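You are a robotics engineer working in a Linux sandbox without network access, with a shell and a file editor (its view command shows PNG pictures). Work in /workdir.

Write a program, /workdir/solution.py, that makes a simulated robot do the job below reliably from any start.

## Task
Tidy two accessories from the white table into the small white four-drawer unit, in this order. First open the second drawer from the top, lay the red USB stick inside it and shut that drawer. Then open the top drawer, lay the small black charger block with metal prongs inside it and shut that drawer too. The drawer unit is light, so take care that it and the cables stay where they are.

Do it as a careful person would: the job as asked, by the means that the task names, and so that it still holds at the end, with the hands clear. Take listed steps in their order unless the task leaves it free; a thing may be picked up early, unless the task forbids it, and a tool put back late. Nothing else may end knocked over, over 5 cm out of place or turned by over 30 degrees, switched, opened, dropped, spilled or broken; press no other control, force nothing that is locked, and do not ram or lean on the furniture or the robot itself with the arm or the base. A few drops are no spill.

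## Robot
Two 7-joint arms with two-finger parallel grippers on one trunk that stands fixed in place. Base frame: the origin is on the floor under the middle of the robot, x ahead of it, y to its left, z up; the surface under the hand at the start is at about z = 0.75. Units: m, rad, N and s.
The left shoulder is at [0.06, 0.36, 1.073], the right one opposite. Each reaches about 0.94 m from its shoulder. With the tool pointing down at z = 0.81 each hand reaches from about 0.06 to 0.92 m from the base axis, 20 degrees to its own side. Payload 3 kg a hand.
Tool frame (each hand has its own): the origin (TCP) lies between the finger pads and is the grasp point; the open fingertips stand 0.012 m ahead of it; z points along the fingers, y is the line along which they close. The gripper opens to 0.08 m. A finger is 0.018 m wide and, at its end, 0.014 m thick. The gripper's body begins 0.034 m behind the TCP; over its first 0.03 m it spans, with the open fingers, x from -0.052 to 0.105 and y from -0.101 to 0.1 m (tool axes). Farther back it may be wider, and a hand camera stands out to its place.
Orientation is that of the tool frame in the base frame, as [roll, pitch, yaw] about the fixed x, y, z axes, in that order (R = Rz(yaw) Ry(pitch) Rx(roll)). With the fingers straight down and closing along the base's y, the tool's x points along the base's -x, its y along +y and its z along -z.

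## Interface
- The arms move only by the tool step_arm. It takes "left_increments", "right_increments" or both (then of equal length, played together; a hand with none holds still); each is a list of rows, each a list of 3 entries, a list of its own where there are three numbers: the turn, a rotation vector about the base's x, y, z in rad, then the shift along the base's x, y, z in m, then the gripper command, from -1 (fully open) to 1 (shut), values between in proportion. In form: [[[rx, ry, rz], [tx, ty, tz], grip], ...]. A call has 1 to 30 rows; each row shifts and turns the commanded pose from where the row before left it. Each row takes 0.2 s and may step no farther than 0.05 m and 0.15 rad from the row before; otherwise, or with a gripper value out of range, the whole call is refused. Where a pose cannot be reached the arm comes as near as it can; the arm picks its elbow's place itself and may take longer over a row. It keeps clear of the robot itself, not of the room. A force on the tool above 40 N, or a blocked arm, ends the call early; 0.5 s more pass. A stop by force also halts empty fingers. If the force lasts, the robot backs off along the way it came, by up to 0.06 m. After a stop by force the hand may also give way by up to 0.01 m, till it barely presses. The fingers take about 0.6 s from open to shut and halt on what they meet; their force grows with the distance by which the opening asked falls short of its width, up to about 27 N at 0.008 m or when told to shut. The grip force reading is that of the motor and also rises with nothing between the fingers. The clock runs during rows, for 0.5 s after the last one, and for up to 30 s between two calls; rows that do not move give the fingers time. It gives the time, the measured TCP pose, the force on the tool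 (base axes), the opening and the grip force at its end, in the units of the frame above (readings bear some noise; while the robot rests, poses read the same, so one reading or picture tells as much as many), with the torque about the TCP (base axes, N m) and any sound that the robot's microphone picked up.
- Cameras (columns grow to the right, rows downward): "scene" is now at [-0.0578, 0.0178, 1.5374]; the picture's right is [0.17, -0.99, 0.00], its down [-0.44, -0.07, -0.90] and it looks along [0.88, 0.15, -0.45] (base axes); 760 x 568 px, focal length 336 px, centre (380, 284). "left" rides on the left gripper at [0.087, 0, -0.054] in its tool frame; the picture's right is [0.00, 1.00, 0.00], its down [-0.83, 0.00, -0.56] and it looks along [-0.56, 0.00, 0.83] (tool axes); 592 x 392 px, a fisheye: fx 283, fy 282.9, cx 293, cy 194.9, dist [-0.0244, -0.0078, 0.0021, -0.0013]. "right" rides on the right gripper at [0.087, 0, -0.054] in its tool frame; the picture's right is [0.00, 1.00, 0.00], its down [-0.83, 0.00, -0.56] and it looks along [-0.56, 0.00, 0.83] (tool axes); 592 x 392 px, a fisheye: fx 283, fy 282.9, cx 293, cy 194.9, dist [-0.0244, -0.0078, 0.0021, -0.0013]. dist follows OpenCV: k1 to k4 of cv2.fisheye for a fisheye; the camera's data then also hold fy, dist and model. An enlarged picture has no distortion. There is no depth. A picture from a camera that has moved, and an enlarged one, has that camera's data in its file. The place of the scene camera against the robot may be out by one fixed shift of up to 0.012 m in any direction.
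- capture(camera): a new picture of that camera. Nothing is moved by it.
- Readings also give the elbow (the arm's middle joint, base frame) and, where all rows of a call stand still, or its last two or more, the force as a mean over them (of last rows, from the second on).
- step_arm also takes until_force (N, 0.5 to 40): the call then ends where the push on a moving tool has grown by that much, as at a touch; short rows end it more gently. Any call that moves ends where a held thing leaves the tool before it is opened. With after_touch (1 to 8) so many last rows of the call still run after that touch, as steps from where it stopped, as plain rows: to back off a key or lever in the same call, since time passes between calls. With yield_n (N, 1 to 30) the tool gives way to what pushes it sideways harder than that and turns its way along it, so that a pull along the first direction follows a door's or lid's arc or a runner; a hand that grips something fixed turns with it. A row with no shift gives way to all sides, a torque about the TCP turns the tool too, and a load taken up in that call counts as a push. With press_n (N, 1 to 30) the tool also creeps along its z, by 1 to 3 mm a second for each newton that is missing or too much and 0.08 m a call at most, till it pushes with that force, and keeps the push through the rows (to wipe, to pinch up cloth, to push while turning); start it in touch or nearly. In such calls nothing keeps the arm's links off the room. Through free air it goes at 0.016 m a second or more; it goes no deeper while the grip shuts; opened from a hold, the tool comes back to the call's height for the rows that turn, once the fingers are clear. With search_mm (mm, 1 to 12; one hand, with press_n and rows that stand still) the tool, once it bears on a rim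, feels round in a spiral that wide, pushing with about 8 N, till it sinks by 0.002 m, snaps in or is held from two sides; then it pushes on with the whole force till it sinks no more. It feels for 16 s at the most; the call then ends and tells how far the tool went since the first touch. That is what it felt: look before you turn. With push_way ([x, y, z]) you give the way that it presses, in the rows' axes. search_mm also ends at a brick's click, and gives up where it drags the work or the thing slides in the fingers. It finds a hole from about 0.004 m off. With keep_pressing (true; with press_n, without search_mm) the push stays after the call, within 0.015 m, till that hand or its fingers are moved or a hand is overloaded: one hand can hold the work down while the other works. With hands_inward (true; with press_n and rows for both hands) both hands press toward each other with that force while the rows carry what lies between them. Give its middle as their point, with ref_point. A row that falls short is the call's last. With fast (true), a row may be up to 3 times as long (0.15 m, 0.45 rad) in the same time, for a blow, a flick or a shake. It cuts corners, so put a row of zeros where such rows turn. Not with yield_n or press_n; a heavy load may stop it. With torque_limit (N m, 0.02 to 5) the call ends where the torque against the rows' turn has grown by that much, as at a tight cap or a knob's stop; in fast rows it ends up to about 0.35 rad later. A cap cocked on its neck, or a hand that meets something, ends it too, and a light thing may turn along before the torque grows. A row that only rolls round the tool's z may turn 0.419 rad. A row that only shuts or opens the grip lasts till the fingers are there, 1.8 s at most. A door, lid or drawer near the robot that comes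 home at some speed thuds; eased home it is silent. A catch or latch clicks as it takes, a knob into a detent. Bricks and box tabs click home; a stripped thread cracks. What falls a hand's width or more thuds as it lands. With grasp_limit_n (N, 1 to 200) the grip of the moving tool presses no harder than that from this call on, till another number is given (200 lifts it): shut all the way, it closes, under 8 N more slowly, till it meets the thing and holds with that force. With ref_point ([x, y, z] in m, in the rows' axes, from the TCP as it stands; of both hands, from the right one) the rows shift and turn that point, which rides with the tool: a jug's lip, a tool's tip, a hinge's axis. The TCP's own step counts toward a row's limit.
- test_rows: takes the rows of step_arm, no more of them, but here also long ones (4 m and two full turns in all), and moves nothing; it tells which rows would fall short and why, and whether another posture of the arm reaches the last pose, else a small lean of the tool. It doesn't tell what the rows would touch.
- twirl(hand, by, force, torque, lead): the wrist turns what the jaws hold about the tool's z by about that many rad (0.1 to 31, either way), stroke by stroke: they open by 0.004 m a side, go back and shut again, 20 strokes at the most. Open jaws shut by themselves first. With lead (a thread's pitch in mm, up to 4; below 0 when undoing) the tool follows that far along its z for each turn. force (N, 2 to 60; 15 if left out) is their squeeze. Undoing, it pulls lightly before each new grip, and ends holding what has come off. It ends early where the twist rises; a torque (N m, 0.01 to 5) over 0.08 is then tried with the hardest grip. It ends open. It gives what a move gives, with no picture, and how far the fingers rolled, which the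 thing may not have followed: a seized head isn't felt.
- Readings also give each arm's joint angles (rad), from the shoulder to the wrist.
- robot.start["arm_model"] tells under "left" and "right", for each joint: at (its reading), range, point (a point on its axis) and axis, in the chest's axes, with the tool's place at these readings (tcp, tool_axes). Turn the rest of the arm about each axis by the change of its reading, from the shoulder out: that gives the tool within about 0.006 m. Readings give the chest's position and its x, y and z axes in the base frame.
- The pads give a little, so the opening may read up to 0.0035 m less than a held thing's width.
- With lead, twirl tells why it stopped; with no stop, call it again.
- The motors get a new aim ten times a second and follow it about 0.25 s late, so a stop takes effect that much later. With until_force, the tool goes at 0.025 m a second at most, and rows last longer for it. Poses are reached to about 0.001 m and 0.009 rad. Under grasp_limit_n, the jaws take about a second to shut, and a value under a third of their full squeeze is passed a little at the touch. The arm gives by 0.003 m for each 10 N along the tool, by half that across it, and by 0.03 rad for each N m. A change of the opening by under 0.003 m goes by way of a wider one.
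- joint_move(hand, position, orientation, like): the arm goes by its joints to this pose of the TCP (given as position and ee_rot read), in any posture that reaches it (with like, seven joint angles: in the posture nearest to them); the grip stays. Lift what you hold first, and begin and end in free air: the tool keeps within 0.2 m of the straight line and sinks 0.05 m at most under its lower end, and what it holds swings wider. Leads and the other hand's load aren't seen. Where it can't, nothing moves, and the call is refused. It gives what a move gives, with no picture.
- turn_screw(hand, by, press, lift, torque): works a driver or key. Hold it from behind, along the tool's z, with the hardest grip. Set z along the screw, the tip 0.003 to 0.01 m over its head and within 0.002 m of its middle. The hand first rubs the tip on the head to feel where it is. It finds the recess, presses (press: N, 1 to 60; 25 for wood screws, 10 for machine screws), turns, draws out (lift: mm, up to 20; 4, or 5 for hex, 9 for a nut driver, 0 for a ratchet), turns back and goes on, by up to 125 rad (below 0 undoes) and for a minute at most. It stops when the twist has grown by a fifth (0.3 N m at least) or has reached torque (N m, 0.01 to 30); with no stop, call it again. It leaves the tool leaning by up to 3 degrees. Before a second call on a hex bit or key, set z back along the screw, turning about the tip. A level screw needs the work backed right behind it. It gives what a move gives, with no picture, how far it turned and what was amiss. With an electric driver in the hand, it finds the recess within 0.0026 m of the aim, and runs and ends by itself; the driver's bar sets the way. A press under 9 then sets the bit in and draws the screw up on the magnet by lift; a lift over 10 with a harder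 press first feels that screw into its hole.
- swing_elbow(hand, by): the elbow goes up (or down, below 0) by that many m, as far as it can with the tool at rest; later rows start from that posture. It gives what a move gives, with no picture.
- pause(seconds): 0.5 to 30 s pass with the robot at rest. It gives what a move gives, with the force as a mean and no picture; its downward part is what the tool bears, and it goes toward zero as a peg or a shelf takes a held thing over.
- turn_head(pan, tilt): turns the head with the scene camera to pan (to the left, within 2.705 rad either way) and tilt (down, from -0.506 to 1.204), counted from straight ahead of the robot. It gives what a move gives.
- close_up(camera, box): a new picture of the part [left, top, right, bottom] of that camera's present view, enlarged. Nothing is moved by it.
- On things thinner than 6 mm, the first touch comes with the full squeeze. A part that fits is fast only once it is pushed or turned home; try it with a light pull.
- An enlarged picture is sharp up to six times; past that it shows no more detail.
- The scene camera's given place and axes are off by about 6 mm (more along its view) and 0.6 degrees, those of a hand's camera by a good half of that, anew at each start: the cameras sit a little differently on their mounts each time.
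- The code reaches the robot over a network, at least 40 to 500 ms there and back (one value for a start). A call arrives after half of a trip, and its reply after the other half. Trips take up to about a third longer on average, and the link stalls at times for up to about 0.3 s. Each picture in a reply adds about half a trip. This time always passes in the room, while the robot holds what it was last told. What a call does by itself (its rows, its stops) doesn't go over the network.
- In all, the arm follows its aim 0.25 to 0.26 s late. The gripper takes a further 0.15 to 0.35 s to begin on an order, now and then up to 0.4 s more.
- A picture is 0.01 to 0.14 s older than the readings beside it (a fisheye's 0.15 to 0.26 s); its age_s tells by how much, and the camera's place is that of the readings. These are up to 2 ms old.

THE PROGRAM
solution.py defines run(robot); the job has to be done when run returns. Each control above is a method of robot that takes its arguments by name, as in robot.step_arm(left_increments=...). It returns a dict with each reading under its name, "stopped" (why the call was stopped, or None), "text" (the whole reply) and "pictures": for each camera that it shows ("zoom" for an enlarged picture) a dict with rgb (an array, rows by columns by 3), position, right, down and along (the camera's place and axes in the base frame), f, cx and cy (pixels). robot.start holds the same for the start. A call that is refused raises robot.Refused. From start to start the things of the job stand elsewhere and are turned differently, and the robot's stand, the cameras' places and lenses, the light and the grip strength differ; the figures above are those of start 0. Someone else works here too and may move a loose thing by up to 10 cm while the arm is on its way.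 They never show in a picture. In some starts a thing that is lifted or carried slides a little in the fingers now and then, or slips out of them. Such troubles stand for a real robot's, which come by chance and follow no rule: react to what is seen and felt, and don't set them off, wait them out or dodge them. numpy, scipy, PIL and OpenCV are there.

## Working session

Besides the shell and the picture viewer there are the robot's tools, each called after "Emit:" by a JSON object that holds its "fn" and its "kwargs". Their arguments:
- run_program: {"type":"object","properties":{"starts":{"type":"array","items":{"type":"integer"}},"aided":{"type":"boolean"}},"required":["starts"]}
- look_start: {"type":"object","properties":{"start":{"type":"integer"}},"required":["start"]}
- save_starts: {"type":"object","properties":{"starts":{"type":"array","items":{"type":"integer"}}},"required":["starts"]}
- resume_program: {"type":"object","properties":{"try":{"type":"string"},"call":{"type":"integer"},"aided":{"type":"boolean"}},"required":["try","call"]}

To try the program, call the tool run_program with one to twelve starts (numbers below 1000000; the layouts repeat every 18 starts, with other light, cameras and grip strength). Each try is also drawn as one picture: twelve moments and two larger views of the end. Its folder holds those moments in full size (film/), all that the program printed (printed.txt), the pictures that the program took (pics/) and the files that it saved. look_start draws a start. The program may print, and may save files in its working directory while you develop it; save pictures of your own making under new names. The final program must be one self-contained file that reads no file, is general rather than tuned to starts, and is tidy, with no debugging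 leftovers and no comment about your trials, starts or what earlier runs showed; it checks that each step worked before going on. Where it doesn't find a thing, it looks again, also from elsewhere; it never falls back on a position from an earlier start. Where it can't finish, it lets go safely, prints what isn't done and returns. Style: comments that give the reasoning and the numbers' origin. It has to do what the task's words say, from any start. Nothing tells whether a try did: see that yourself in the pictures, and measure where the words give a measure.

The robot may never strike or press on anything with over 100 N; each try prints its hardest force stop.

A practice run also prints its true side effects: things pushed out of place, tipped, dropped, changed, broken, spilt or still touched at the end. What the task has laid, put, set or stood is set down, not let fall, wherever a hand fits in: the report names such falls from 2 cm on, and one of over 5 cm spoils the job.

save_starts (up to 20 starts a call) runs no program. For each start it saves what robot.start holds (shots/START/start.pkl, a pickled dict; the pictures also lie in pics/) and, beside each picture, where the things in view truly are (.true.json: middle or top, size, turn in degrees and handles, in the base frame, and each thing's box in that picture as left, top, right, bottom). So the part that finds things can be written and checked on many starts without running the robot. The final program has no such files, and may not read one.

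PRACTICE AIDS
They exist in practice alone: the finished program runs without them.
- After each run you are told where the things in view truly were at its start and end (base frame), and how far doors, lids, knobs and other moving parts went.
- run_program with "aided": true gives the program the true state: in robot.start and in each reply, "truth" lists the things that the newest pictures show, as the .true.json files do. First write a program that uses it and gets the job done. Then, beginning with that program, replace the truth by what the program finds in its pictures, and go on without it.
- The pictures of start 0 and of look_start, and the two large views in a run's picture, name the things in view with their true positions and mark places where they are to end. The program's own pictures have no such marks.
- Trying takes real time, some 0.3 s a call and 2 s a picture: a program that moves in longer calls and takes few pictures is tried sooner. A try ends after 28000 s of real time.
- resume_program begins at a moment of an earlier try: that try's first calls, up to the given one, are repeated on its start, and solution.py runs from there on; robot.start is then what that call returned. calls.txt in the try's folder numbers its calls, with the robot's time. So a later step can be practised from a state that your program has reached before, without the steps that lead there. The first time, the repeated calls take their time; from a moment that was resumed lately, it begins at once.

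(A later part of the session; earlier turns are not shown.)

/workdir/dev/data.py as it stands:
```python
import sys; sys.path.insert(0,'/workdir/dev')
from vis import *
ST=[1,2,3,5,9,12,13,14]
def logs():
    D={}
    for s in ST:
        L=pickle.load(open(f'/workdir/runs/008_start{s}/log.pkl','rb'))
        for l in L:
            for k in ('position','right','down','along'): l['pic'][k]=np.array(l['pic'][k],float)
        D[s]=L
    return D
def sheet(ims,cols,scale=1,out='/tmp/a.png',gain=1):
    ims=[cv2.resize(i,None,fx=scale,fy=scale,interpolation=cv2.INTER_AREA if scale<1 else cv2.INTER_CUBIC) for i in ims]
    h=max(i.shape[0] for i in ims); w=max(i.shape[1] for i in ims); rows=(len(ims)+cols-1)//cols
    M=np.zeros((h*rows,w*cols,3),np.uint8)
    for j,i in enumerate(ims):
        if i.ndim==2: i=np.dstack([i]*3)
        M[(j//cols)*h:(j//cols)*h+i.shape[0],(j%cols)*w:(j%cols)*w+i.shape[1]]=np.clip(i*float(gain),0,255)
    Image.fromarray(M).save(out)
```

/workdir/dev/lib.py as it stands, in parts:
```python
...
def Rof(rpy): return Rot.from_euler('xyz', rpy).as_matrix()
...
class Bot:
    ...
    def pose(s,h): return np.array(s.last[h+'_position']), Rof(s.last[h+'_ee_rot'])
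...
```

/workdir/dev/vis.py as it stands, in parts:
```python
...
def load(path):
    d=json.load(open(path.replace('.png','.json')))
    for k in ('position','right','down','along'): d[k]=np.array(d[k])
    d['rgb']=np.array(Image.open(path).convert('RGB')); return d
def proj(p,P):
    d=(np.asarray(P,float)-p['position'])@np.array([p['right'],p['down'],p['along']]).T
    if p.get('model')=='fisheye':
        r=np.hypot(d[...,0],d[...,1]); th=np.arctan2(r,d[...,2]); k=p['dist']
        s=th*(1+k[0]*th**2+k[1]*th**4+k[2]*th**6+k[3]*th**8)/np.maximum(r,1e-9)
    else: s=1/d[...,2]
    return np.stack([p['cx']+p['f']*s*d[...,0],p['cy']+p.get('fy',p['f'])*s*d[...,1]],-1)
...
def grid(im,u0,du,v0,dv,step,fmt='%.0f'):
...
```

View /tmp/a.png

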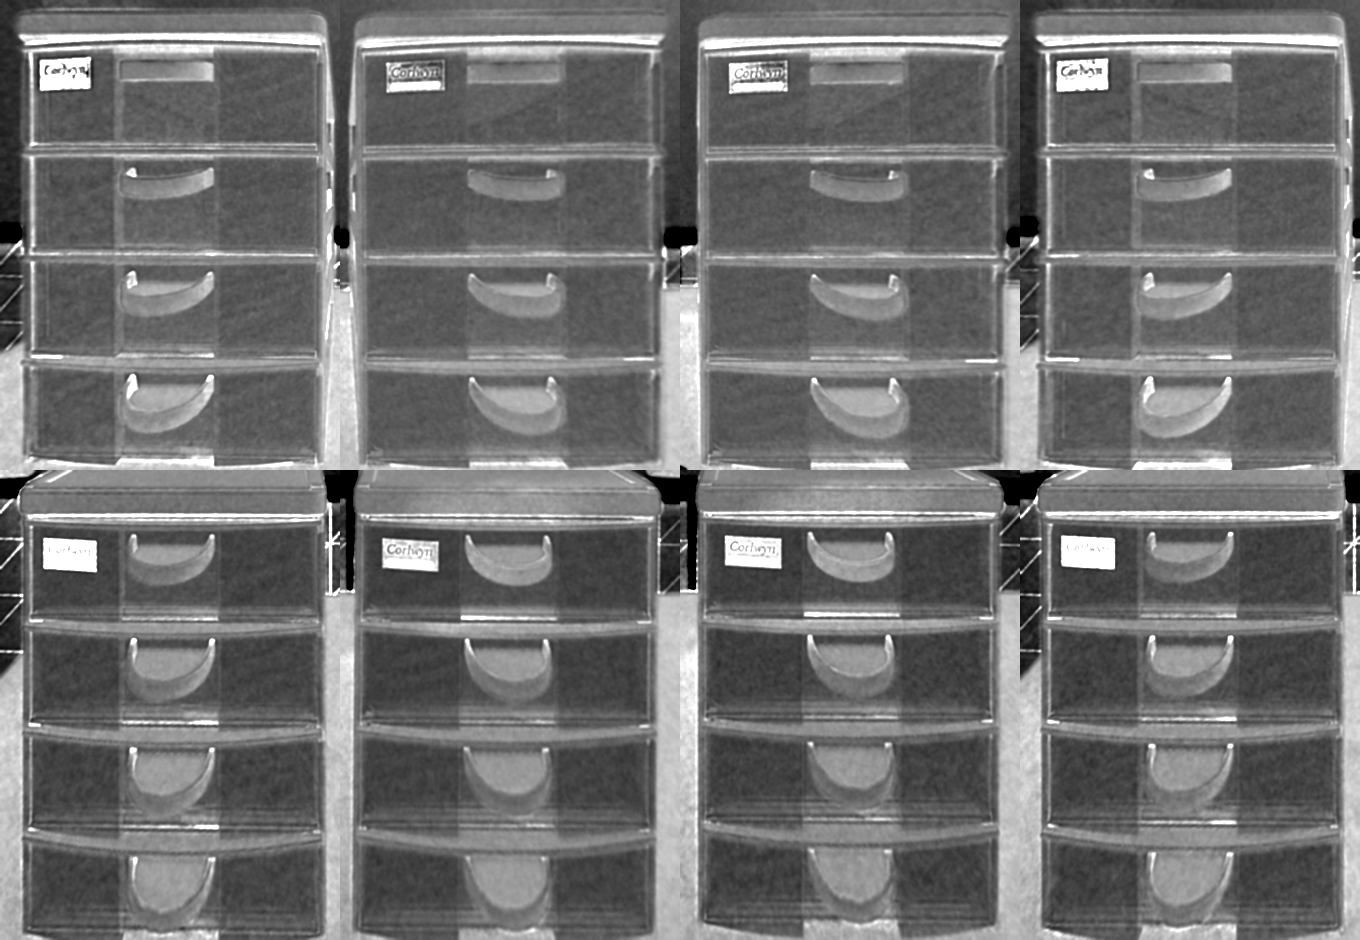

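```bash
cd /workdir; cat > dev/fitmodel.py <<'E'
import sys; sys.path.insert(0,'/workdir/dev')
from data import *
from scipy.optimize import minimize
from scipy.ndimage import map_coordinates
V=[v for v in pickle.load(open('/workdir/dev/views.pkl','rb')) if v['tag'] in 'AB']
for v in V:
    g=np.log(cv2.cvtColor(v['zoom']['rgb'],cv2.COLOR_RGB2GRAY).astype(np.float32)+12)
    v['g']=cv2.GaussianBlur(g,(0,0),1.0); H=v['truth']['second mini drawer']['handles'][0]
    v['true']=np.array([H[0]*1000,H[1]*1000,750,-0.4]); v['pose']=v['true'].copy()
PITCH=52.5
def line(a,b,out,n=12,d=0.6):
    P=np.linspace(a,b,n); o=np.array(out,float)*d; return P+o,P-o     # bright, dark
def cat(L): return np.vstack([l[0] for l in L]),np.vstack([l[1] for l in L])
def label(x):
    u1,v1,u2,v2,z1,z2=x
    return cat([line((u1,v1,z1),(u2,v2,z1),(0,0,-1)),line((u1,v1,z2),(u2,v2,z2),(0,0,1)),line((u1,v1,z1),(u1,v1,z2),(0,-1,0)),line((u2,v2,z1),(u2,v2,z2),(0,1,0))])
def cap(x): return line((x[0],-68,x[1]),(x[0],68,x[1]),(0,0,1),30)
def posts(x): return cat([line((x[0],s*x[1],10),(x[0],s*x[1],205),(0,s,0),40) for s in (-1,1)])
def capends(x): return cat([line((x[0],s*x[1],216),(x[0],s*x[1],223),(0,-s,0),8) for s in (-1,1)])
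def lips(x,ks=(-2,-1,0,1)):
    v=np.linspace(-68,68,24); L=[]
    for k in ks:
        P=np.c_[x[0]+x[1]*(v/70)**2,v,0*v+x[2]+k*PITCH]; L.append((P+[0,0,.6],P-[0,0,.6]))
    return cat(L)
def handle(x,ks=(-2,-1,0,1)):
    a=np.linspace(-1.0,1.0,14); L=[]
    for k in ks:
        P=np.c_[18-(18-x[0])*np.cos(a),x[1]*np.sin(a),x[2]+x[3]*(1-np.cos(a))+k*PITCH]; L.append((P+[0,0,.6],P-[0,0,.6]))
    return cat(L)
def roots(x,ks=(-2,-1,0,1)):
    L=[]
    for k in ks:
        for s in (-1,1):
            c=np.array([x[0],s*x[1],x[2]+k*PITCH]); L.append((c+np.array([[0,2.5,0],[0,-2.5,0],[0,0,3.5]]),np.array([c]*3)))
    return cat(L)
def slots(x,ks=(-1,0,1)):
    L=[]
    for k in ks:
        P=np.linspace((x[0],-21,x[1]+k*PITCH),(x[0],21,x[1]+k*PITCH),10); L+= [(P+[0,0,2],P),(P-[0,0,2],P)]
    return cat(L)
F=dict(label=(label,[9,36.5,13,64,188.5,203]),cap=(cap,[13,214.5]),posts=(posts,[16,70.5]),capends=(capends,[18,77]),lips=(lips,[6,7,156.5]),handle=(handle,[-6,21,137,6]),roots=(roots,[16,19,149]),slots=(slots,[18,109]))
def world(P,pose):
    c,s=np.cos(np.radians(pose[3])),np.sin(np.radians(pose[3]))
    return (P@np.array([[c,s,0],[-s,c,0],[0,0,1]])+pose[:3])/1000
def con(v,E,pose):
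    a=proj(v['zoom'],world(E[0],pose))-.5; b=proj(v['zoom'],world(E[1],pose))-.5
    return map_coordinates(v['g'],[a[:,1],a[:,0]],order=1,mode='nearest')-map_coordinates(v['g'],[b[:,1],b[:,0]],order=1,mode='nearest')
def nm(f,x0,step):
    x0=np.array(x0,float); return minimize(f,x0,method='Nelder-Mead',options=dict(initial_simplex=np.vstack([x0,x0+np.eye(len(x0))*step]),xatol=0.02,fatol=1e-5))
soft=lambda d:np.arcsinh(d/0.08)
if __name__=='__main__':
  X={k:np.array(f[1],float) for k,f in F.items()}
  for it in range(3):
    for k,(f,_) in F.items():
        r=nm(lambda x:-np.mean([soft(con(v,f(x),v['pose'])).mean() for v in V]),X[k],1.5); X[k]=r.x
        if it==2: print(k,np.round(r.x,1),[round(float(np.mean([con(v,f(r.x),v['pose']).mean() for v in V if v['tag']==t])),3) for t in 'AB'])
    E=cat([F[k][0](X[k]) for k in F])
    for v in V:
        r=nm(lambda p:-soft(con(v,E,p)).mean(),v['pose'],1.0); v['pose']=r.x; v['sc']=-r.fun
    m=np.mean([v['pose']-v['true'] for v in V],0)
    for v in V: v['pose']-=m
  for v in V:
    R=Rof(v['state'][v['h']+'_ee_rot']); dt=(v['raw']['position']-R@[0.0868,0,-0.0535]-v['state'][v['h']+'_position'])*1000
    print(v['s'],v['tag'],v['h'],np.round(v['pose']-v['true'],1),round(v['sc'],2),'dt',np.round(dt,1))
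  pickle.dump(X,open('/workdir/dev/model.pkl','wb'))
E
time python3 dev/fitmodel.py
```

```text
label [  7.9  35.3  11.5  62.5 188.5 202.9] [0.62, 0.624]
cap [ 10.8 215.5] [0.368, 0.474]
posts [16.9 73. ] [0.067, 0.088]
capends [15.8 77.6] [0.792, -0.042]
lips [  8.6   4.6 156.9] [0.048, 0.157]
handle [ -4.2  15.2 136.6   6.6] [0.027, 0.056]
roots [ 14.7  19.6 149.5] [0.438, 0.295]
slots [ 17.4 108.2] [0.271, 0.183]
1 A right [-0.6 -1.3 -0.5 -0.2] 1.46 dt [ 0.6 -0.   0.2]
1 B right [ 0.2 -0.2  0.8 -0.2] 1.39 dt [ 0.4 -0.   0. ]
2 A left [ 1.6 -0.   0.1 -0.1] 1.29 dt [ 0.7  0.3 -0.8]
2 B left [ 0.3 -1.5 -0.7 -0.3] 1.34 dt [ 0.4 -0.3 -1.1]
3 A right [-1.7  0.1 -0.2  0.4] 1.39 dt [-0.1 -0.3 -0. ]
3 B right [-0.8 -0.  -0.3 -0.3] 1.3 dt [-0.3 -0.2 -0.2]
5 A left [-0.9 -0.1  1.5 -0.1] 0.38 dt [ 0.2  0.1 -2.3]
5 B left [ 1.   0.6 -0.6  0.3] 1.36 dt [ 1.5  1.  -0.9]
9 A right [ 1.   0.3  0.4 -0.2] 1.4 dt [0.8 0.6 0.1]
9 B right [0.1 1.3 0.7 0.2] 1.32 dt [ 0.6  0.7 -0.1]
12 A left [-0.3 -0.1 -0.4 -0.1] 1.36 dt [ 0.9  0.1 -0.7]
12 B left [-0.  -0.4 -0.4  0.2] 1.32 dt [ 0.5  0.1 -0.7]
13 A right [ 0.4 -0.4  0.3  0.2] 1.51 dt [ 0.3 -0.4  0.2]
13 B right [-0.3  0.5  0.2  0.2] 1.4 dt [-0.1 -0.   0.3]
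14 A left [-0.2  1.7 -0.6  0.1] 1.16 dt [ 0.5  0.3 -0.6]
14 B left [ 0.3 -0.4 -0.2 -0.1] 1.26 dt [ 0.3  0.1 -0.9]
real	0m19.361s
user	0m18.890s
sys	0m0.230s
```

```bash
cd /workdir; cat > /tmp/t.py <<'E'
import sys; sys.path.insert(0,'/workdir/dev')
from fitmodel import *
X=pickle.load(open('/workdir/dev/model.pkl','rb')); E=cat([F[k][0](X[k]) for k in F])
v=[v for v in V if v['s']==5 and v['tag']=='A'][0]
rng=np.random.default_rng(0); R=[]
for i in range(30):
    r=nm(lambda p:-soft(con(v,E,p)).mean(),v['true']+rng.normal(0,[4,3,3,0.3]),1.5); R.append(np.r_[r.fun,r.x-v['true']])
print(np.array(sorted(R,key=lambda r:r[0]))[:4])
print(v['raw']['position'],v['rawzoom']['position'],v['raw']['along'],v['rawzoom']['along'],v['state']['left_position'])
for w in pickle.load(open('/workdir/dev/views.pkl','rb')):
    if w['h']=='left' and w['tag'] in ('A','charger'): print(w['s'],w['tag'],np.round((w['rawzoom']['position']-w['raw']['position'])*1000,2),np.round(w['state']['left_joint angles'],2),w['state']['left_ft_force'])
E
python3 /tmp/t.py; grep "^l " runs/008_start5/printed.txt | cut -c1-90
```

```text
[[-1.2559 -1.8754  0.4017 -1.9689 -0.1033]
 [-1.2559 -1.8726  0.4021 -1.97   -0.1058]
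 [-1.2559 -1.8735  0.4003 -1.9695 -0.1042]
 [-1.2559 -1.894   0.4028 -1.96   -0.1012]]
[0.6301 0.1018 1.0398] [0.6301 0.1018 1.0398] [ 0.8457 -0.1489 -0.5124] [ 0.8457 -0.1489 -0.5125] [0.7297, 0.0843, 1.0303]
1 charger [0. 0. 0.] [ 0.27  0.71  0.03  1.6  -0.01  0.52 -0.05] [0.3, 0.2, 0.1]
2 A [0.  0.  0.1] [ 0.23  0.4   0.18  1.78 -0.3   0.56  0.44] [0.0, -0.5, 0.1]
2 charger [0.  0.  0.1] [ 0.12  0.55  0.13  1.9  -0.07  0.4  -0.07] [-0.4, 0.1, 0.6]
3 charger [0. 0. 0.] [ 0.21  0.71  0.1   1.61 -0.08  0.51 -0.01] [0.1, -0.7, 0.1]
5 A [0. 0. 0.] [ 0.24  0.4   0.18  1.78 -0.3   0.56  0.43] [-0.2, 0.3, 0.4]
5 charger [0.  0.  0.1] [ 0.12  0.55  0.13  1.9  -0.07  0.39 -0.07] [0.2, -0.1, 0.7]
9 charger [0. 0. 0.] [ 0.24  0.7   0.07  1.62 -0.05  0.51 -0.03] [-0.3, -0.7, -0.7]
12 A [0. 0. 0.] [ 0.21  0.48  0.11  1.66 -0.2   0.58  0.27] [-0.3, -0.7, -0.2]
12 charger [0.  0.  0.1] [ 0.07  0.65  0.1   1.72  0.    0.48 -0.21] [0.5, 0.8, 0.2]
13 charger [ 0.1 -0.1  0.1] [ 0.29  0.76  0.09  1.52 -0.11  0.55  0.08] [0.0, -0.6, 0.5]
14 A [0.1 0.  0. ] [ 0.17  0.31  0.1   1.92 -0.13  0.49  0.19] [0.0, -0.2, 0.6]
14 charger [0.  0.  0.1] [ 0.04  0.51  0.06  1.96  0.13  0.37 -0.37] [-0.4, 0.5, -0.1]
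l [0.42 0.35 1.12] err [-2.6 -0.4  0.3] 0.3 F [0.0, 0.7, 0.1] T [0.04, 0.01, 0.0] w 0.0799
l [0.73  0.084 1.03 ] err [-0.3  0.3  0.3] 0.1 F [-0.2, 0.3, 0.4] T [0.0, -0.01, 0.02] w 0
l [0.58 0.25 1.1 ] err [ 0.2  0.4 -1. ] 0.1 F [0.7, 0.3, -0.1] T [-0.02, 0.0, 0.02] w 0.07
l [0.64  0.144 1.05 ] err [-0.2 -0.4 -0.1] 0.2 F [0.5, 0.1, 0.7] T [0.01, -0.01, -0.01] w 
l [0.73  0.044 0.892] err [0.  0.4 1.5] 0.1 F [0.8, -1.3, 0.0] T [0.0, 0.02, -0.01] w 0.07
l [0.64  0.144 1.05 ] err [1.5 1.7 0.5] 0.3 F [-0.6, -0.1, -0.4] T [0.0, 0.02, 0.01] w 0.0
l [0.5 0.3 1.1] err [0.  0.1 0.4] 0.2 F [-0.8, -0.4, -0.3] T [0.0, -0.02, 0.03] w 0.0799 0
l [0.73 0.19 0.89] err [-1.3  1.4  0.1] 0.2 F [0.2, -0.1, 0.7] T [0.0, 0.01, -0.01] w 0.07
l [0.45 0.33 1.1 ] err [ 0.2  0.8 -0.7] 0.4 F [0.0, 0.7, 0.0] T [-0.01, -0.01, 0.0] w 0.07
```

```bash
mkdir -p /workdir/src; cd /workdir/src; cat > a_head.py <<'E'
"""Put the USB stick into the second drawer and the charger into the top drawer.

The head camera finds things roughly and the hand cameras measure them. A drawer is pulled
by pinching its handle from above and below, and is pushed shut with the fingertips. A thing
that lies too far away, or in a drawer's way, is first slid along the table with one finger.
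Lengths are in m and angles in rad, unless a name or comment says otherwise.
"""
import itertools
import math
from dataclasses import dataclass, field, replace

import cv2
import numpy as np
from scipy.ndimage import map_coordinates
from scipy.spatial.transform import Rotation

MM = 0.001
DEG = math.pi / 180
UP = np.array([0.0, 0.0, 1.0])
TABLE_Z = 0.75  # "about", says the robot's description; the fingers feel for the true height


class Trouble(Exception):
    """A step could not be done, even on further attempts."""


# ----------------------------------------------------------------------------- geometry

def turn(angle):
    """Rotation about z; an array of angles gives an array of matrices."""
    c, s = np.cos(angle), np.sin(angle)
    zero, one = np.zeros_like(c), np.ones_like(c)
    return np.moveaxis(np.array([[c, -s, zero], [s, c, zero], [zero, zero, one]]), (0, 1), (-2, -1))


def along(heading):
    return np.array([math.cos(heading), math.sin(heading), 0.0])


def wrap(angle):
    return (angle + math.pi) % (2 * math.pi) - math.pi


def lattice(*axes):
    return np.array(list(itertools.product(*axes)), float)


def placed(points, poses):
    """Model points under one or many poses (x, y, z, yaw)."""
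    poses = np.asarray(poses, float)
    return points @ np.swapaxes(turn(poses[..., 3]), -1, -2) + poses[..., None, :3]


def climb(score, guess, steps, halvings=4):
    """Pattern search for the top of score(), which rates many candidates at once."""
    best = np.array(guess, float)
    moves = lattice(*[(0, -step, step) if step else (0,) for step in steps])
    for _ in range(halvings + 1):
        for _ in range(8):
            values = score(best + moves)
            if values.argmax() == 0:
                break
            best = best + moves[values.argmax()]
        moves = moves / 2
    return best, float(values.max())

E
cat > b_see.py <<'E'

# ----------------------------------------------------------------------------- pictures

class View:
    """A picture, with the camera's place and axes (rows: right, down, along)."""

    def __init__(self, picture, place=None, axes=None):
        self.rgb = picture["rgb"]
        self.place = np.array(picture["position"] if place is None else place, float)
        self.axes = np.array([picture[k] for k in ("right", "down", "along")] if axes is None else axes, float)
        self.focal = np.array([picture["f"], picture.get("fy", picture["f"])])
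        self.centre = np.array([picture["cx"], picture["cy"]]) - 0.5  # as array indices
        self.dist = picture.get("dist")

    def pixels(self, points):
        d = (np.asarray(points, float) - self.place) @ self.axes.T
        if self.dist is None:
            scale = 1 / np.maximum(d[..., 2], MM)
        else:
            radius = np.maximum(np.hypot(d[..., 0], d[..., 1]), 1e-9)
            angle = np.minimum(np.arctan2(radius, d[..., 2]), 80 * DEG)  # the lens ends before that
            scale = angle * np.polyval([*self.dist[::-1], 1], angle ** 2) / radius
        return self.centre + self.focal * d[..., :2] * scale[..., None]

    def box(self, points):
        """The part of the picture that holds these points, as close_up takes it."""
        pixels = self.pixels(points)
        size = np.array(self.rgb.shape[1::-1])
        low = np.clip(pixels.min(0), 0, size - 40)
        return [int(v) for v in (*low, *np.clip(pixels.max(0), low + 40, size))]

    def sample(self, image, points):
        pixels = self.pixels(points)
        return map_coordinates(image, [pixels[..., 1], pixels[..., 0]], order=1, mode="nearest")

    def contrast(self, image, bright, dark):
        """Mean step from the dark to the bright points; arcsinh keeps one hard edge from ruling."""
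        return np.arcsinh((self.sample(image, bright) - self.sample(image, dark)) / 0.08).mean(-1)


def log_grey(rgb, blur):
    """In logarithms a contrast is the same in any light; the 12 keeps the grain in black small."""
    grey = np.log(cv2.cvtColor(rgb, cv2.COLOR_RGB2GRAY).astype(np.float32) + 12)
    return cv2.GaussianBlur(grey, (0, 0), blur)


def edge(points, to_bright):
    """Point pairs (bright, dark) astride a line. Takes mm, gives m."""
    points = np.asarray(points, float)
    return np.array([points + to_bright, points - np.asarray(to_bright)]) * MM


def spot(points, to_bright):
    """Point pairs (bright, dark) beside and on a thin dark mark. Takes mm, gives m."""
    points = np.asarray(points, float)
    return np.array([points + to_bright, points]) * MM


def pad_edges():
    """Outline of the black finger pads of the fully open gripper, in the tool frame."""
    edges = []
    for s in (-1, 1):
        outer, inner = 48.5 * s, 42 * s  # half the opening, plus the pad's 8.5 mm or its bevel
        edges += [edge(np.linspace((9, outer, -4), (9, outer, 8), 12), (0, 0.4 * s, 0)),
                  edge(np.linspace((8, outer - s, 10.3), (8, inner, 10.3), 12), (0, 0, 0.4)),
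                  edge(np.linspace((8, outer, -5), (-7, outer, -5), 12), (0, 0.4 * s, 0)),
                  edge(np.linspace((-9, outer, -5), (-9, inner, -5), 12), (0, 0, -0.4))]
    return np.concatenate(edges, axis=1)


class Mount:
    """Where a hand camera really sits on its gripper.

    The stated place is some millimetres off, too much for a 10 mm handle. The finger pads
    are in every picture at a known place, so the camera is shifted and rolled until they fit.
    The pictures are averaged: the pads stay, and whatever lies behind them fades.
    """

    def __init__(self, picture, tcp, rotation):
        stated = View(picture)
        self.stated = View(picture, (stated.place - tcp) @ rotation, stated.axes @ rotation)
        self.place, self.axes = self.stated.place, self.stated.axes
        self.pictures = []

    def refine(self, rgb):
        self.pictures.append(rgb)
        image = np.mean([log_grey(p, 0.9) for p in self.pictures], axis=0)
        camera = self.stated
        pads = (pad_edges() - camera.place) @ camera.axes.T

        def score(errors):  # shift along the camera's axes, and roll
            bright, dark = ((p - errors[:, None, :3]) @ turn(errors[:, 3]) @ camera.axes + camera.place
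                            for p in pads)
            return (camera.sample(image, bright) - camera.sample(image, dark)).mean(-1)

        # Some three times the stated error, which is greater along the view.
        across, deep = np.arange(-8, 8.1, 0.8) * MM, np.arange(-15, 15.1, 2) * MM
        errors = lattice(across, across, deep, [0])
        seeds = errors[np.argsort(-score(errors))[:4]]
        error, _ = max((climb(score, seed, (0.4 * MM, 0.4 * MM, MM, 0.2 * DEG), 3) for seed in seeds),
                       key=lambda fit: fit[1])
        self.place = camera.place + error[:3] @ camera.axes
        self.axes = turn(error[3]).T @ camera.axes

    def view(self, picture, tcp, rotation):
        return View(picture, tcp + rotation @ self.place, self.axes @ rotation.T)


# ----------------------------------------------------------------------------- the drawer unit
# Its frame: origin on the table under the handles, x into the unit, y to the left, z up.
# The sizes were measured on the unit, in hand-camera pictures from several sides.

TOP, SECOND = 0, 1  # drawers, counted from the top
DRAWER_PITCH = 52.5 * MM
HANDLE_Z, RIM_Z, FLOOR_Z = 193.5 * MM, 211 * MM, 160 * MM  # of the top drawer
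HANDLE_TIP_X = -8 * MM
LABEL = np.array([[7.9, 35.3, 188.5], [11.5, 62.5, 188.5], [11.5, 62.5, 202.9], [7.9, 35.3, 202.9]])  # mm


def label_edges(reach):
    """Pairs `reach` mm either side of the outline of the dark label on the top drawer."""
    outward = [(0, 0, -reach), (0, reach, 0), (0, 0, reach), (0, -reach, 0)]
    return np.concatenate([edge(np.linspace(LABEL[i], LABEL[(i + 1) % 4], 12)[1:-1], outward[i])
                           for i in range(4)], axis=1)


def drawer_edges(drawer):
    """What shows on a drawer's front: its bowed lip and the dark roots of its handle."""
    y = np.linspace(-68, 68, 24)
    edges = [edge(np.c_[8.6 + 4.6 * (y / 70) ** 2, y, np.full(24, 209.4)], (0, 0, 0.6))]
    for side, beside in itertools.product((-1, 1), ((0, 2.5, 0), (0, -2.5, 0), (0, 0, 3.5))):
        edges.append(spot([(14.7, 19.6 * side, z) for z in (201.5, 202.5)], beside))
    if drawer == TOP:
        edges.append(label_edges(0.6))
    return np.concatenate(edges, axis=1) - drawer * DRAWER_PITCH * UP


def frame_edges():
    """What shows on the frame: the cap's lower edge, the posts, the slits between the drawers."""
    edges = [edge(np.linspace((10.8, -68, 215.5), (10.8, 68, 215.5), 30), (0, 0, 0.6))]
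    edges += [edge(np.linspace((16.9, 73 * s, 10), (16.9, 73 * s, 205), 30), (0, 0.6 * s, 0)) for s in (-1, 1)]
    edges += [spot(np.linspace((17.4, -21, z), (17.4, 21, z), 8), (0, 0, beside))
              for z in (55.7, 108.2, 160.7) for beside in (-2, 2)]
    return np.concatenate(edges, axis=1)


@dataclass
class Unit:
    pose: np.ndarray  # x, y, z, yaw
    slides: dict = field(default_factory=dict)  # how far the open drawers stand out

    def point(self, x, y, z):
        return placed(np.array([[x, y, z]]), self.pose)[0]

    def local(self, points):
        return (points - self.pose[:3]) @ turn(self.pose[3])

    def edges(self, without=None):
        drawers = [drawer_edges(d) - (self.slides.get(d, 0), 0, 0) for d in range(4) if d != without]
        return np.concatenate([frame_edges(), *drawers], axis=1)


def fit_unit(view, guess, without=None):
    """Slide the unit's edges onto the picture from a near guess. Gives the unit and its contrast."""
    image = log_grey(view.rgb, 1.0)
    bright, dark = guess.edges(without)

    def score(poses):
        return view.contrast(image, placed(bright, poses), placed(dark, poses))

    span = np.arange(-6, 6.1, 1.5) * MM
    poses = guess.pose + lattice(span, span, span, [0])
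    seeds = poses[np.argsort(-score(poses))[:3]]
    pose, contrast = max((climb(score, seed, (MM, MM, MM, DEG), 3) for seed in seeds), key=lambda fit: fit[1])
    return replace(guess, pose=pose), contrast


def find_unit(view, low, high):
    """Search the table between two corners for the shut unit, by way of its label."""
    image = log_grey(view.rgb, 1.2)
    xs, ys = (np.arange(a, b, 3 * MM) for a, b in zip(low, high))
    poses = lattice(xs, ys, [TABLE_Z], [0])
    bright, dark = (placed(p[::2], poses) for p in label_edges(3.5))
    steps = view.sample(image, bright) - view.sample(image, dark)
    darkness = steps.reshape(len(poses), 4, -1).mean(-1).min(-1)  # a label is dark toward all four sides
    bright, dark = Unit(poses[0]).edges()
    middle = LABEL.mean(0) * MM
    guesses = []
    for _ in range(6):
        peak = poses[darkness.argmax()]
        darkness[np.linalg.norm(poses - peak, axis=1) < 0.02] = -np.inf
        # The label fixes a line of sight; the distance along it and the unit's yaw are still open.
        sight = peak[:3] + middle - view.place
        sight /= np.linalg.norm(sight)
        shifts = lattice(np.arange(-0.03, 0.031, 0.005), np.arange(-30, 31, 3) * DEG)
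        tries = np.c_[peak[:3] + middle + shifts[:, :1] * sight - turn(shifts[:, 1]) @ middle, shifts[:, 1]]
        values = view.contrast(image, placed(bright, tries), placed(dark, tries))
        guesses.append((values.max(), tries[values.argmax()]))
    guesses.sort(key=lambda guess: -guess[0])
    return max((fit_unit(view, Unit(pose)) for _, pose in guesses[:2]), key=lambda fit: fit[1])


def fit_slide(view, unit, drawer):
    """How far a drawer stands out, from where its front fits best. Gives that and the contrast."""
    slides = np.arange(-4, 152, 0.5) * MM
    poses = np.tile(unit.pose, (len(slides), 1))
    poses[:, :3] -= slides[:, None] * along(unit.pose[3])
    values = view.contrast(log_grey(view.rgb, 1.0), *(placed(p, poses) for p in drawer_edges(drawer)))
    return float(slides[values.argmax()]), float(values.max())

E
cat > /workdir/dev/t_unit.py <<'E'
import pickle,time,sys
exec(open('/workdir/src/a_head.py').read()+open('/workdir/src/b_see.py').read())
np.set_printoptions(precision=1,suppress=True,linewidth=200)
Rof=lambda r: Rotation.from_euler('xyz',r).as_matrix()
OUT=[]
for s in [1,2,3,5,9,12,13,14]:
    L=pickle.load(open(f'/workdir/runs/008_start{s}/log.pkl','rb')); S=pickle.load(open(f'/workdir/shots/{s}/start.pkl','rb'))
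    M={}
    for h in ('left','right'):
        M[h]=Mount(S['pictures'][h],np.array(S[h+'_position']),Rof(S[h+'_ee_rot'])); M[h].refine(S['pictures'][h]['rgb'])
    H=L[-1]['truth']['second mini drawer']['handles'][0]; true=np.array([H[0],H[1],.75,-.4*DEG]); sc=np.array([1000,1000,1000,1/DEG])
    t0=time.time(); u,c=find_unit(View(L[1]['pic']),(0.55,-0.3),(1.1,0.5)); msg=f"{s} scene {(u.pose-true)*sc} {c:.2f} {time.time()-t0:.1f}s"
    u2,c=find_unit(View(L[2]['pic']),(0.55,-0.8),(1.1,-0.25)); msg+=f" none {c:.2f}"
    for i in range(3,len(L),2):
        l=L[i]; h=l['cam']; st=l['state']; t,R=np.array(st[h+'_position']),Rof(st[h+'_ee_rot'])
        M[h].refine(l['pic']['rgb'])
        vf,vz=M[h].view(l['pic'],t,R),M[h].view(L[i+1]['pic'],t,R)
        OUT.append((s,l['tag'],[(p,v.place,v.axes) for p,v in((l['pic'],vf),(L[i+1]['pic'],vz))],L[i+1]['truth'],t,R))
        if l['tag']=='A':
            u,c=find_unit(vf,u.pose[:2]-.06,u.pose[:2]+.06); msg+=f" A {(u.pose-true)*sc} {c:.2f}"
        if l['tag']=='B':
            u,c=fit_unit(vf,u); msg+=f" B {(u.pose-true)*sc} {c:.2f}"
            u,c=fit_unit(vz,u); msg+=f" Bz {(u.pose-true)*sc} {c:.2f}"
            msg+=' '+str([np.round(np.array(fit_slide(vz,fit_unit(vz,u,d)[0],d))*[1000,1],1).tolist() for d in (0,1)])
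    print(msg)
pickle.dump(OUT,open('/workdir/dev/views2.pkl','wb'))
E
time python3 /workdir/dev/t_unit.py
```

```text
1 scene [ 5.8  8.5  2.9 -1.1] 0.99 2.1s none 0.21 A [-2.  -1.7 -0.5  0. ] 0.98 B [-0.3 -0.2  1.   0. ] 1.47 Bz [-0.6 -0.   0.9 -0.1] 1.64 [[0.0, 2.1], [-1.0, 1.8]]
2 scene [ 2.5 -9.5  8.6 -0.2] 1.20 2.3s none 0.27 A [-0.6 -0.2  1.3 -0.2] 0.83 B [-0.5 -1.1  0.2 -0.1] 1.38 Bz [-0.7 -1.   0.4 -0.1] 1.55 [[0.0, 2.0], [-1.0, 1.6]]
3 scene [ 0.7 16.1 11.2  0.2] 1.14 3.0s none 0.26 A [-1.9  0.3 -0.1  0.6] 0.92 B [-0.7  0.2  0.1 -0.2] 1.34 Bz [-1.1  0.2 -0.1 -0.4] 1.51 [[0.0, 1.9], [-0.5, 1.5]]
5 scene [ 18.1 -10.    8.1  -1.5] 0.95 2.6s none 0.19 A [-3.1  0.3  0.7  0.1] 0.83 B [-0.7  0.3  0.3  0.5] 1.40 Bz [-0.8  0.3  0.6  0.4] 1.58 [[0.0, 2.0], [-1.0, 1.6]]
9 scene [-11.5  -5.4   1.5   0. ] 1.12 1.7s none 0.26 A [-0.3 -0.6  0.5  0.3] 0.92 B [-0.7  0.6  0.9  0.4] 1.40 Bz [-1.   0.8  0.7  0.3] 1.57 [[0.0, 2.1], [-1.0, 1.7]]
12 scene [26.2 -5.9  7.9 -0.2] 1.14 1.8s none 0.19 A [-2.3 -0.2  0.9  0.1] 0.91 B [-0.8 -0.4  0.4  0.5] 1.32 Bz [-1.  -0.4  0.4  0.4] 1.53 [[0.5, 1.8], [-1.0, 1.6]]
13 scene [ 15.3 -15.2  -2.9   0.3] 0.99 2.3s none 0.28 A [-0.7 -0.2  0.5  0.5] 0.99 B [-0.5  0.6  0.2  0.5] 1.47 Bz [-0.7  0.8 -0.   0.4] 1.66 [[-0.5, 2.1], [-1.0, 1.7]]
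14 scene [-5.4 -3.   5.8  0.4] 1.06 1.7s none 0.25 A [-2.   1.2  0.9  0.8] 0.76 B [-0.5  0.2  0.7  0.1] 1.35 Bz [-0.6  0.2  0.9  0.1] 1.48 [[-0.5, 2.0], [-1.0, 1.5]]
real	1m35.358s
user	1m28.840s
sys	0m5.947s
```

```bash
cd /workdir; cat > /tmp/t.py <<'E'
import pickle,time,sys
exec(open('/workdir/src/a_head.py').read()+open('/workdir/src/b_see.py').read())
sys.path.insert(0,'/workdir/dev'); from data import sheet, grid
V=pickle.load(open('/workdir/dev/views2.pkl','rb')); out=[]
for tag,name,z in (('charger','plug charger',.774),('stick','usb stick',.759)):
  for s,t,vs,T,_,_ in V:
    if t==tag:
        v=View(*vs[0]); c=np.array(T[name]['centre'])
        g=np.arange(-.05,.05,.0005); P=np.stack(np.broadcast_arrays(c[0]-g[:,None],c[1]-g[None],z),-1)
        px=v.pixels(P).astype(np.float32); im=cv2.remap(v.rgb,px[...,0],px[...,1],cv2.INTER_CUBIC)
        out.append(grid(im,-50,.5,-50,.5,20)); print(s,tag,T[name]['yaw'],np.median(im[96:104,92:100],(0,1)),np.median(im,(0,1)))
sheet(out,8,1.1)
E
python3 /tmp/t.py
```

```text
1 charger -90.0 [59.  52.5 39. ] [109.  95.  69.]
2 charger -90.0 [56. 50. 36.] [108.  95.  67.]
3 charger -90.0 [70. 65. 49.] [123. 112.  81.]
5 charger -90.0 [54.5 49.5 38. ] [93. 82. 60.]
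9 charger -90.0 [50. 45. 33.] [92. 81. 58.]
12 charger -90.0 [51.  48.5 36.5] [94. 87. 65.]
13 charger -90.0 [61. 56. 42.] [103.  93.  67.]
14 charger -90.0 [67. 62. 47.] [123. 111.  81.]
1 stick -27.0 [112.  35.  23.] [124. 107.  76.]
2 stick 72.0 [144.  47.  31.] [172. 151. 104.]
3 stick 55.0 [114.  36.  24.] [136. 120.  85.]
5 stick 7.0 [121.5  44.5  30.5] [143. 126.  88.]
9 stick -131.0 [120.  60.  43.] [134. 120.  87.]
12 stick -121.0 [146.   78.5  58. ] [161. 146. 103.]
13 stick -147.0 [99.  39.5 25.5] [118. 107.  76.]
14 stick 118.0 [113.  39.  26.] [137. 126.  89.]
```

View /tmp/a.png

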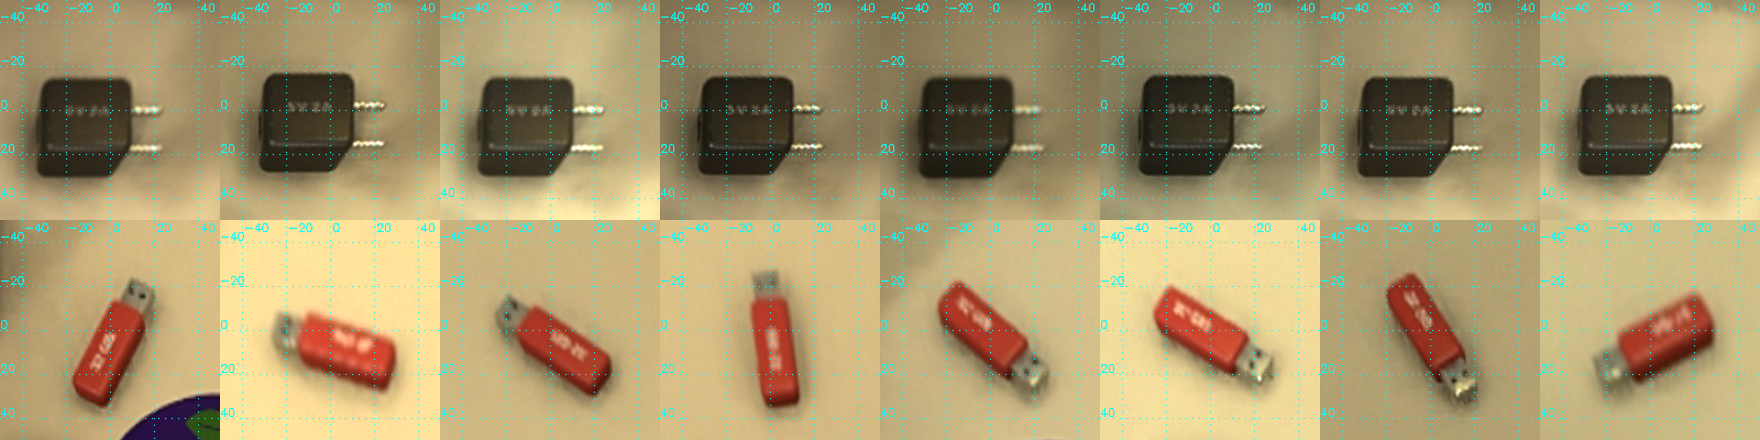

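```bash
cd /workdir/src; python3 - <<'E'
s=open('b_see.py').read()
s=s.replace('''    def __init__(self, picture, place=None, axes=None):
        self.rgb = picture["rgb"]
''','''    def __init__(self, picture, place=None, axes=None, tool=None):
        self.rgb = picture["rgb"]
        self.tool = tool  # TCP and rotation of the hand that carries the camera
''')
s=s.replace('''    def box(self, points):''','''    def shows(self, points):
        """Which points are in the picture and not behind the camera's own open hand."""
        pixels = self.pixels(points)
        shown = ((pixels > 2) & (pixels < np.array(self.rgb.shape[1::-1]) - 3)).all(-1)
        sight = points - self.place
        shown &= sight @ self.axes[2] > math.cos(55 * DEG) * np.linalg.norm(sight, axis=-1)
        if self.tool is not None:
            tcp, rotation = self.tool
            camera, sight = (self.place - tcp) @ rotation, sight @ rotation
            hit = camera + sight * (camera[0] / np.maximum(-sight[..., :1], 1e-6))  # in the fingers' plane
            shown &= hit[..., 2] > np.where(np.abs(hit[..., 1]) < 0.03, -0.02, 0.02)
        return shown

    def box(self, points):''')
s=s.replace("self.axes @ rotation.T)","self.axes @ rotation.T, (tcp, rotation))")
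open('b_see.py','w').write(s)
E
cat > c_things.py <<'E'

# ----------------------------------------------------------------------------- the loose things

def redness(rgb):
    """About 1 on the stick and 0.1 on the warm-lit table; purple and brown stay low."""
    logs = np.log(rgb.astype(np.float32) + 12)
    return logs[..., 0] - logs[..., 1:].max(-1)


def blackness(rgb):
    """High only where all three colours are dark, so not on deep purple, green or red."""
    return -np.log(rgb.max(-1).astype(np.float32) + 12)


@dataclass(frozen=True)
class Thing:
    name: str
    paint: object  # turns a picture into one on which the thing's body is bright
    shapes: tuple  # the body's length, width and height, for each way it can lie
    tail: float  # plug or prongs, beyond one end of the body
    tip_z: float  # height of the fingertips over the table when they grip it
    skews: tuple  # degrees by which the jaws may be askew; they turn the thing as they shut


STICK = Thing("red USB stick", redness, ((45 * MM, 18 * MM, 9 * MM),), 14 * MM, 1 * MM, (0, 10, 20, 30))
# Gripped by its upper half it reaches the drawer's floor, which the fingertips cannot.
CHARGER = Thing("black charger", blackness, ((43 * MM, 36 * MM, 24 * MM), (43 * MM, 24 * MM, 36 * MM)),
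                20 * MM, 9 * MM, (0,))
EDGE_RADIUS = 2.5 * MM  # both bodies have rounded edges


@dataclass
class Sighting:
    thing: Thing
    pose: np.ndarray  # x, y, z of the surface under the body's middle; yaw of its length
    shape: tuple
    contrast: float

    @property
    def place(self):
        return self.pose[:3]

    def points(self):
        """The space that it takes. The tail is counted at both ends, so its side does not matter."""
        length, width, height = self.shape
        half = length / 2 + self.thing.tail
        return placed(lattice(np.linspace(-half, half, 7), (-width / 2, width / 2), (0, height)), self.pose)


def outline(view, poses, shape, reach):
    """Points `reach` inside and outside a rounded box's outline: (2, poses, 4 sides, points, 3).

    A side that faces the camera ends at its lower edge, one that faces away at its upper edge.
    """
    core = np.array(shape) / 2 - EDGE_RADIUS
    normals = np.array([[1, 0, 0], [0, 1, 0], [-1, 0, 0], [0, -1, 0]], float)
    rotations = np.swapaxes(turn(poses[:, 3]), -1, -2)
    middles = placed(normals * core + UP * shape[2] / 2, poses)
    ways = np.cross(UP, normals) @ rotations
    outward = np.cross(ways, view.place - middles)
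    outward /= np.linalg.norm(outward, axis=-1, keepdims=True)
    middles += np.sign(outward[..., 2:]) * core[2] * UP
    spread = np.linspace(-0.85, 0.85, 8)[:, None] * core[[1, 0, 1, 0], None, None]
    lines = middles[:, :, None] + spread * ways[:, :, None]
    return np.array([lines + (EDGE_RADIUS + r) * outward[:, :, None] for r in (-reach, reach)])


def plane(low, high, z, step):
    xs, ys = (np.arange(a, b, step) for a, b in zip(low, high))
    return np.stack(np.broadcast_arrays(xs[:, None], ys[None], z), axis=-1)


def fit_thing(view, image, thing, shape, place):
    """Lay the thing's outline on the picture, at most some 8 mm from a place."""
    pixel = np.linalg.norm(place - view.place) / view.focal[0]

    def steps(poses, reach):
        inside, outside = view.sample(image, outline(view, poses, shape, reach))
        return inside - outside

    span = np.arange(-6, 6.1, 2) * MM
    poses = np.r_[place, 0] + lattice(span, span, [0], np.arange(0, 180, 10) * DEG)
    values = steps(poses, 2.5 * MM).mean((1, 2))
    fits = []
    for half in (poses[:, 3] - poses[values.argmax(), 3] + turned for turned in (0, math.pi / 2)):
        # A nearly square block fits almost as well a quarter turn on, so both are refined.
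        seed = poses[np.where(np.cos(2 * half) > 0, values, -np.inf).argmax()]
        fits.append(climb(lambda p: steps(p, max(1.2 * MM, pixel)).mean((1, 2)), seed, (MM, MM, 0, 4 * DEG), 3))
    pose, sharpness = max(fits, key=lambda fit: fit[1])
    # The real thing stands out on all four sides and is filled; a gap or shadow is open somewhere.
    inside, outside = view.sample(image, outline(view, pose[None], shape, 4 * MM))[:, 0]
    filling = view.sample(image, placed(lattice(*[np.linspace(-0.3, 0.3, 5) * s for s in shape[:2]],
                                                [shape[2] / 2]), pose))
    body = min(np.median(filling), np.median(inside, axis=1).min())
    return Sighting(thing, pose, shape, float(body - np.median(outside, axis=1).max())), sharpness


def find_thing(view, thing, low, high, z):
    """The best match for the thing on a level surface between two corners, or None."""
    image = cv2.GaussianBlur(thing.paint(view.rgb), (0, 0), 0.8)
    step = 2 * MM
    _, width, height = thing.shapes[0]
    grid = plane(low, high, z + height / 2, step)
    top_view = view.sample(image, grid)
    sigma = width / 3 / step
    blobs = cv2.GaussianBlur(top_view, (0, 0), sigma) - cv2.GaussianBlur(top_view, (0, 0), 2 * sigma)
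    blobs[(blobs < cv2.dilate(blobs, np.ones((9, 9)))) | ~view.shows(grid)] = -np.inf
    sightings = []
    for index in np.argsort(-blobs, axis=None)[:8]:
        if blobs.flat[index] > 0.04:
            place = np.r_[grid.reshape(-1, 3)[index, :2], z]
            fits = [fit_thing(view, image, thing, shape, place) for shape in thing.shapes]
            sightings.append(max(fits, key=lambda fit: fit[1])[0])
    return max(sightings, key=lambda sighting: sighting.contrast, default=None), sightings

E
cat > /workdir/dev/t_thing.py <<'E'
import pickle,time,sys
exec(''.join(open(f'/workdir/src/{n}.py').read() for n in('a_head','b_see','c_things')))
np.set_printoptions(precision=1,suppress=True,linewidth=200)
V=pickle.load(open('/workdir/dev/views2.pkl','rb'))
def rep(r,T,th):
    f,al=r
    if f is None: return 'None'
    t=T['usb stick' if th is STICK else 'plug charger']; y=t['yaw']*DEG
    e=(f.pose[:3]-[*t['centre'][:2],.75])@turn(y)*1000
    sec=sorted([a.contrast for a in al if np.linalg.norm(a.place-f.place)>.015]+[-1])[-1]
    return f"{e[:2]} {wrap(2*(f.pose[3]-y))/2/DEG:.1f} w{f.shape[1]*1000:.0f} c{f.contrast:.2f}/{sec:.2f}"
for s,tag,vs,T,t,R in V:
    if tag in('charger','stick'):
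        th=STICK if tag=='stick' else CHARGER; c=np.array(T['usb stick' if th is STICK else 'plug charger']['centre'][:2]); t0=time.time()
        m=[rep(find_thing(View(*v,(t,R)),th,c-.15,c+.15,.75),T,th) for v in vs]; t1=time.time()-t0
        L=pickle.load(open(f'/workdir/runs/008_start{s}/log.pkl','rb'))
        m+=[rep(find_thing(View(L[i]['pic']),th,(.4,-.7),(1.15,.55),.75),T,th) for i in (1,2)]
        print(s,tag,' | '.join(m),f'{t1:.1f} {time.time()-t0-t1:.1f}')
E
time python3 /workdir/dev/t_thing.py | sort -k2,2 -s
```

```text
1 charger [-16.1  -6.2] 1.5 w24 c0.30/0.04 | [-16.  -6.] 0.5 w24 c0.35/0.01 | [-19.6  11.4] -3.5 w36 c0.60/-0.14 | [320.2   4. ] 78.0 w24 c0.55/-0.09 2.1 2.1
2 charger [-15.1  -4.1] 0.0 w24 c0.31/0.03 | [-9.3  1.5] 0.0 w36 c0.45/-0.06 | [-2.1 13.5] -1.5 w36 c0.52/-0.01 | [ 885.6 -100. ] 83.0 w24 c-0.00/-0.03 1.8 2.0
3 charger [-15.8  -5.9] 1.5 w24 c0.33/-0.01 | [-15.5  -5.6] 0.5 w24 c0.37/-0.04 | [-25.3   5.9] 8.5 w24 c0.84/-0.00 | [315.9  11.3] 79.0 w24 c0.24/0.08 1.7 2.0
5 charger [-15.4  -5.5] 0.5 w24 c0.30/0.04 | [-9.5 -0.2] 0.5 w36 c0.49/0.00 | [-3.5 30.4] -3.0 w36 c0.51/0.32 | [339.7  23.4] 79.5 w24 c0.27/0.02 1.7 1.9
9 charger [-15.5  -6.4] 4.0 w24 c0.33/-0.02 | [-10.   -0.7] 1.0 w36 c0.53/0.02 | [-3.1 -9.2] 7.0 w36 c0.76/-0.03 | [333.9 -11.6] 76.5 w24 c0.13/-0.08 1.9 1.7
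12 charger [-15.1  -5.1] 0.5 w24 c0.34/-0.00 | [-9.3  0.5] 0.0 w36 c0.49/0.01 | [-6.4 37.5] -1.0 w36 c0.60/-0.03 | [887.4 -88.6] -7.5 w24 c-0.05/-0.06 1.5 2.0
13 charger [-15.9  -6.2] 1.5 w24 c0.33/-0.01 | [-9.5 -0.5] -0.5 w36 c0.49/-0.06 | [ 6.2 12.3] 5.5 w36 c0.67/0.20 | [300.5 -25.9] -21.0 w24 c0.08/-0.03 1.8 2.1
14 charger [-15.6  -5.4] 0.0 w24 c0.32/-0.05 | [-9.9  0.5] 0.5 w36 c0.50/0.00 | [-1.6 -6.1] -1.0 w24 c0.27/0.10 | [906.1 279.5] 60.0 w36 c0.11/0.06 1.6 2.0
1 stick [-6.1 -1.3] -0.5 w18 c0.73/-0.01 | [-6.4 -1. ] 0.0 w18 c0.76/-0.01 | [-1.7 11.3] 0.0 w18 c0.71/0.04 | [-1.7 11.2] 0.0 w18 c0.70/0.05 0.9 1.2
2 stick [-6.5  0.5] 2.5 w18 c0.55/-0.02 | [-6.8  1.2] 0.5 w18 c0.63/-1.00 | [107.7 196.5] 78.0 w18 c-0.00/-0.00 | [-16.  -17.5] -2.0 w18 c0.66/-0.00 0.4 1.1
3 stick [-6.4  0.9] 1.0 w18 c0.68/-0.01 | [-6.7  0.9] 1.0 w18 c0.66/-0.01 | [178.9 147.4] -13.5 w18 c-0.00/-0.00 | [12.9 -6.8] 0.5 w18 c0.60/-0.01 0.5 1.0
5 stick [-4.2 -0.5] 0.0 w18 c0.76/-1.00 | [-4.8 -0.3] 0.0 w18 c0.74/-1.00 | [-108.3  254.5] -6.0 w18 c0.02/-0.00 | [ 12.9 -16.3] -1.0 w18 c0.59/0.01 0.3 1.2
9 stick [-10.    1.2] 0.5 w18 c0.64/0.03 | [-6.2  0.9] -0.5 w18 c0.42/-0.00 | [ 3.2 -2.2] 0.0 w18 c0.62/0.18 | [ 3.1 -2.3] -1.0 w18 c0.60/0.10 0.9 1.2
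12 stick [-9.3  1.2] -0.5 w18 c0.67/-0.01 | [-6.1  0.9] -1.0 w18 c0.55/-1.00 | [-16.7  35. ] -2.5 w18 c0.52/-0.01 | [-17.6  34.9] 0.0 w18 c0.62/-0.00 0.6 1.3
13 stick [-12.2   0.6] 0.5 w18 c0.45/-1.00 | [-6.7  0.5] -1.0 w18 c0.41/-1.00 | [ -66.1 -263.4] -33.5 w18 c0.09/0.00 | [-8.8 25. ] -4.0 w18 c0.51/0.09 0.3 1.2
14 stick [-8.3 -1. ] -1.0 w18 c0.60/-0.01 | [-6.7  0.2] 3.0 w18 c0.60/-1.00 | [-13.5  -2.7] 2.5 w18 c0.52/-0.01 | [-13.1  -2.8] 3.0 w18 c0.47/0.05 0.4 1.2
real	0m45.300s
user	0m43.142s
sys	0m1.464s
```

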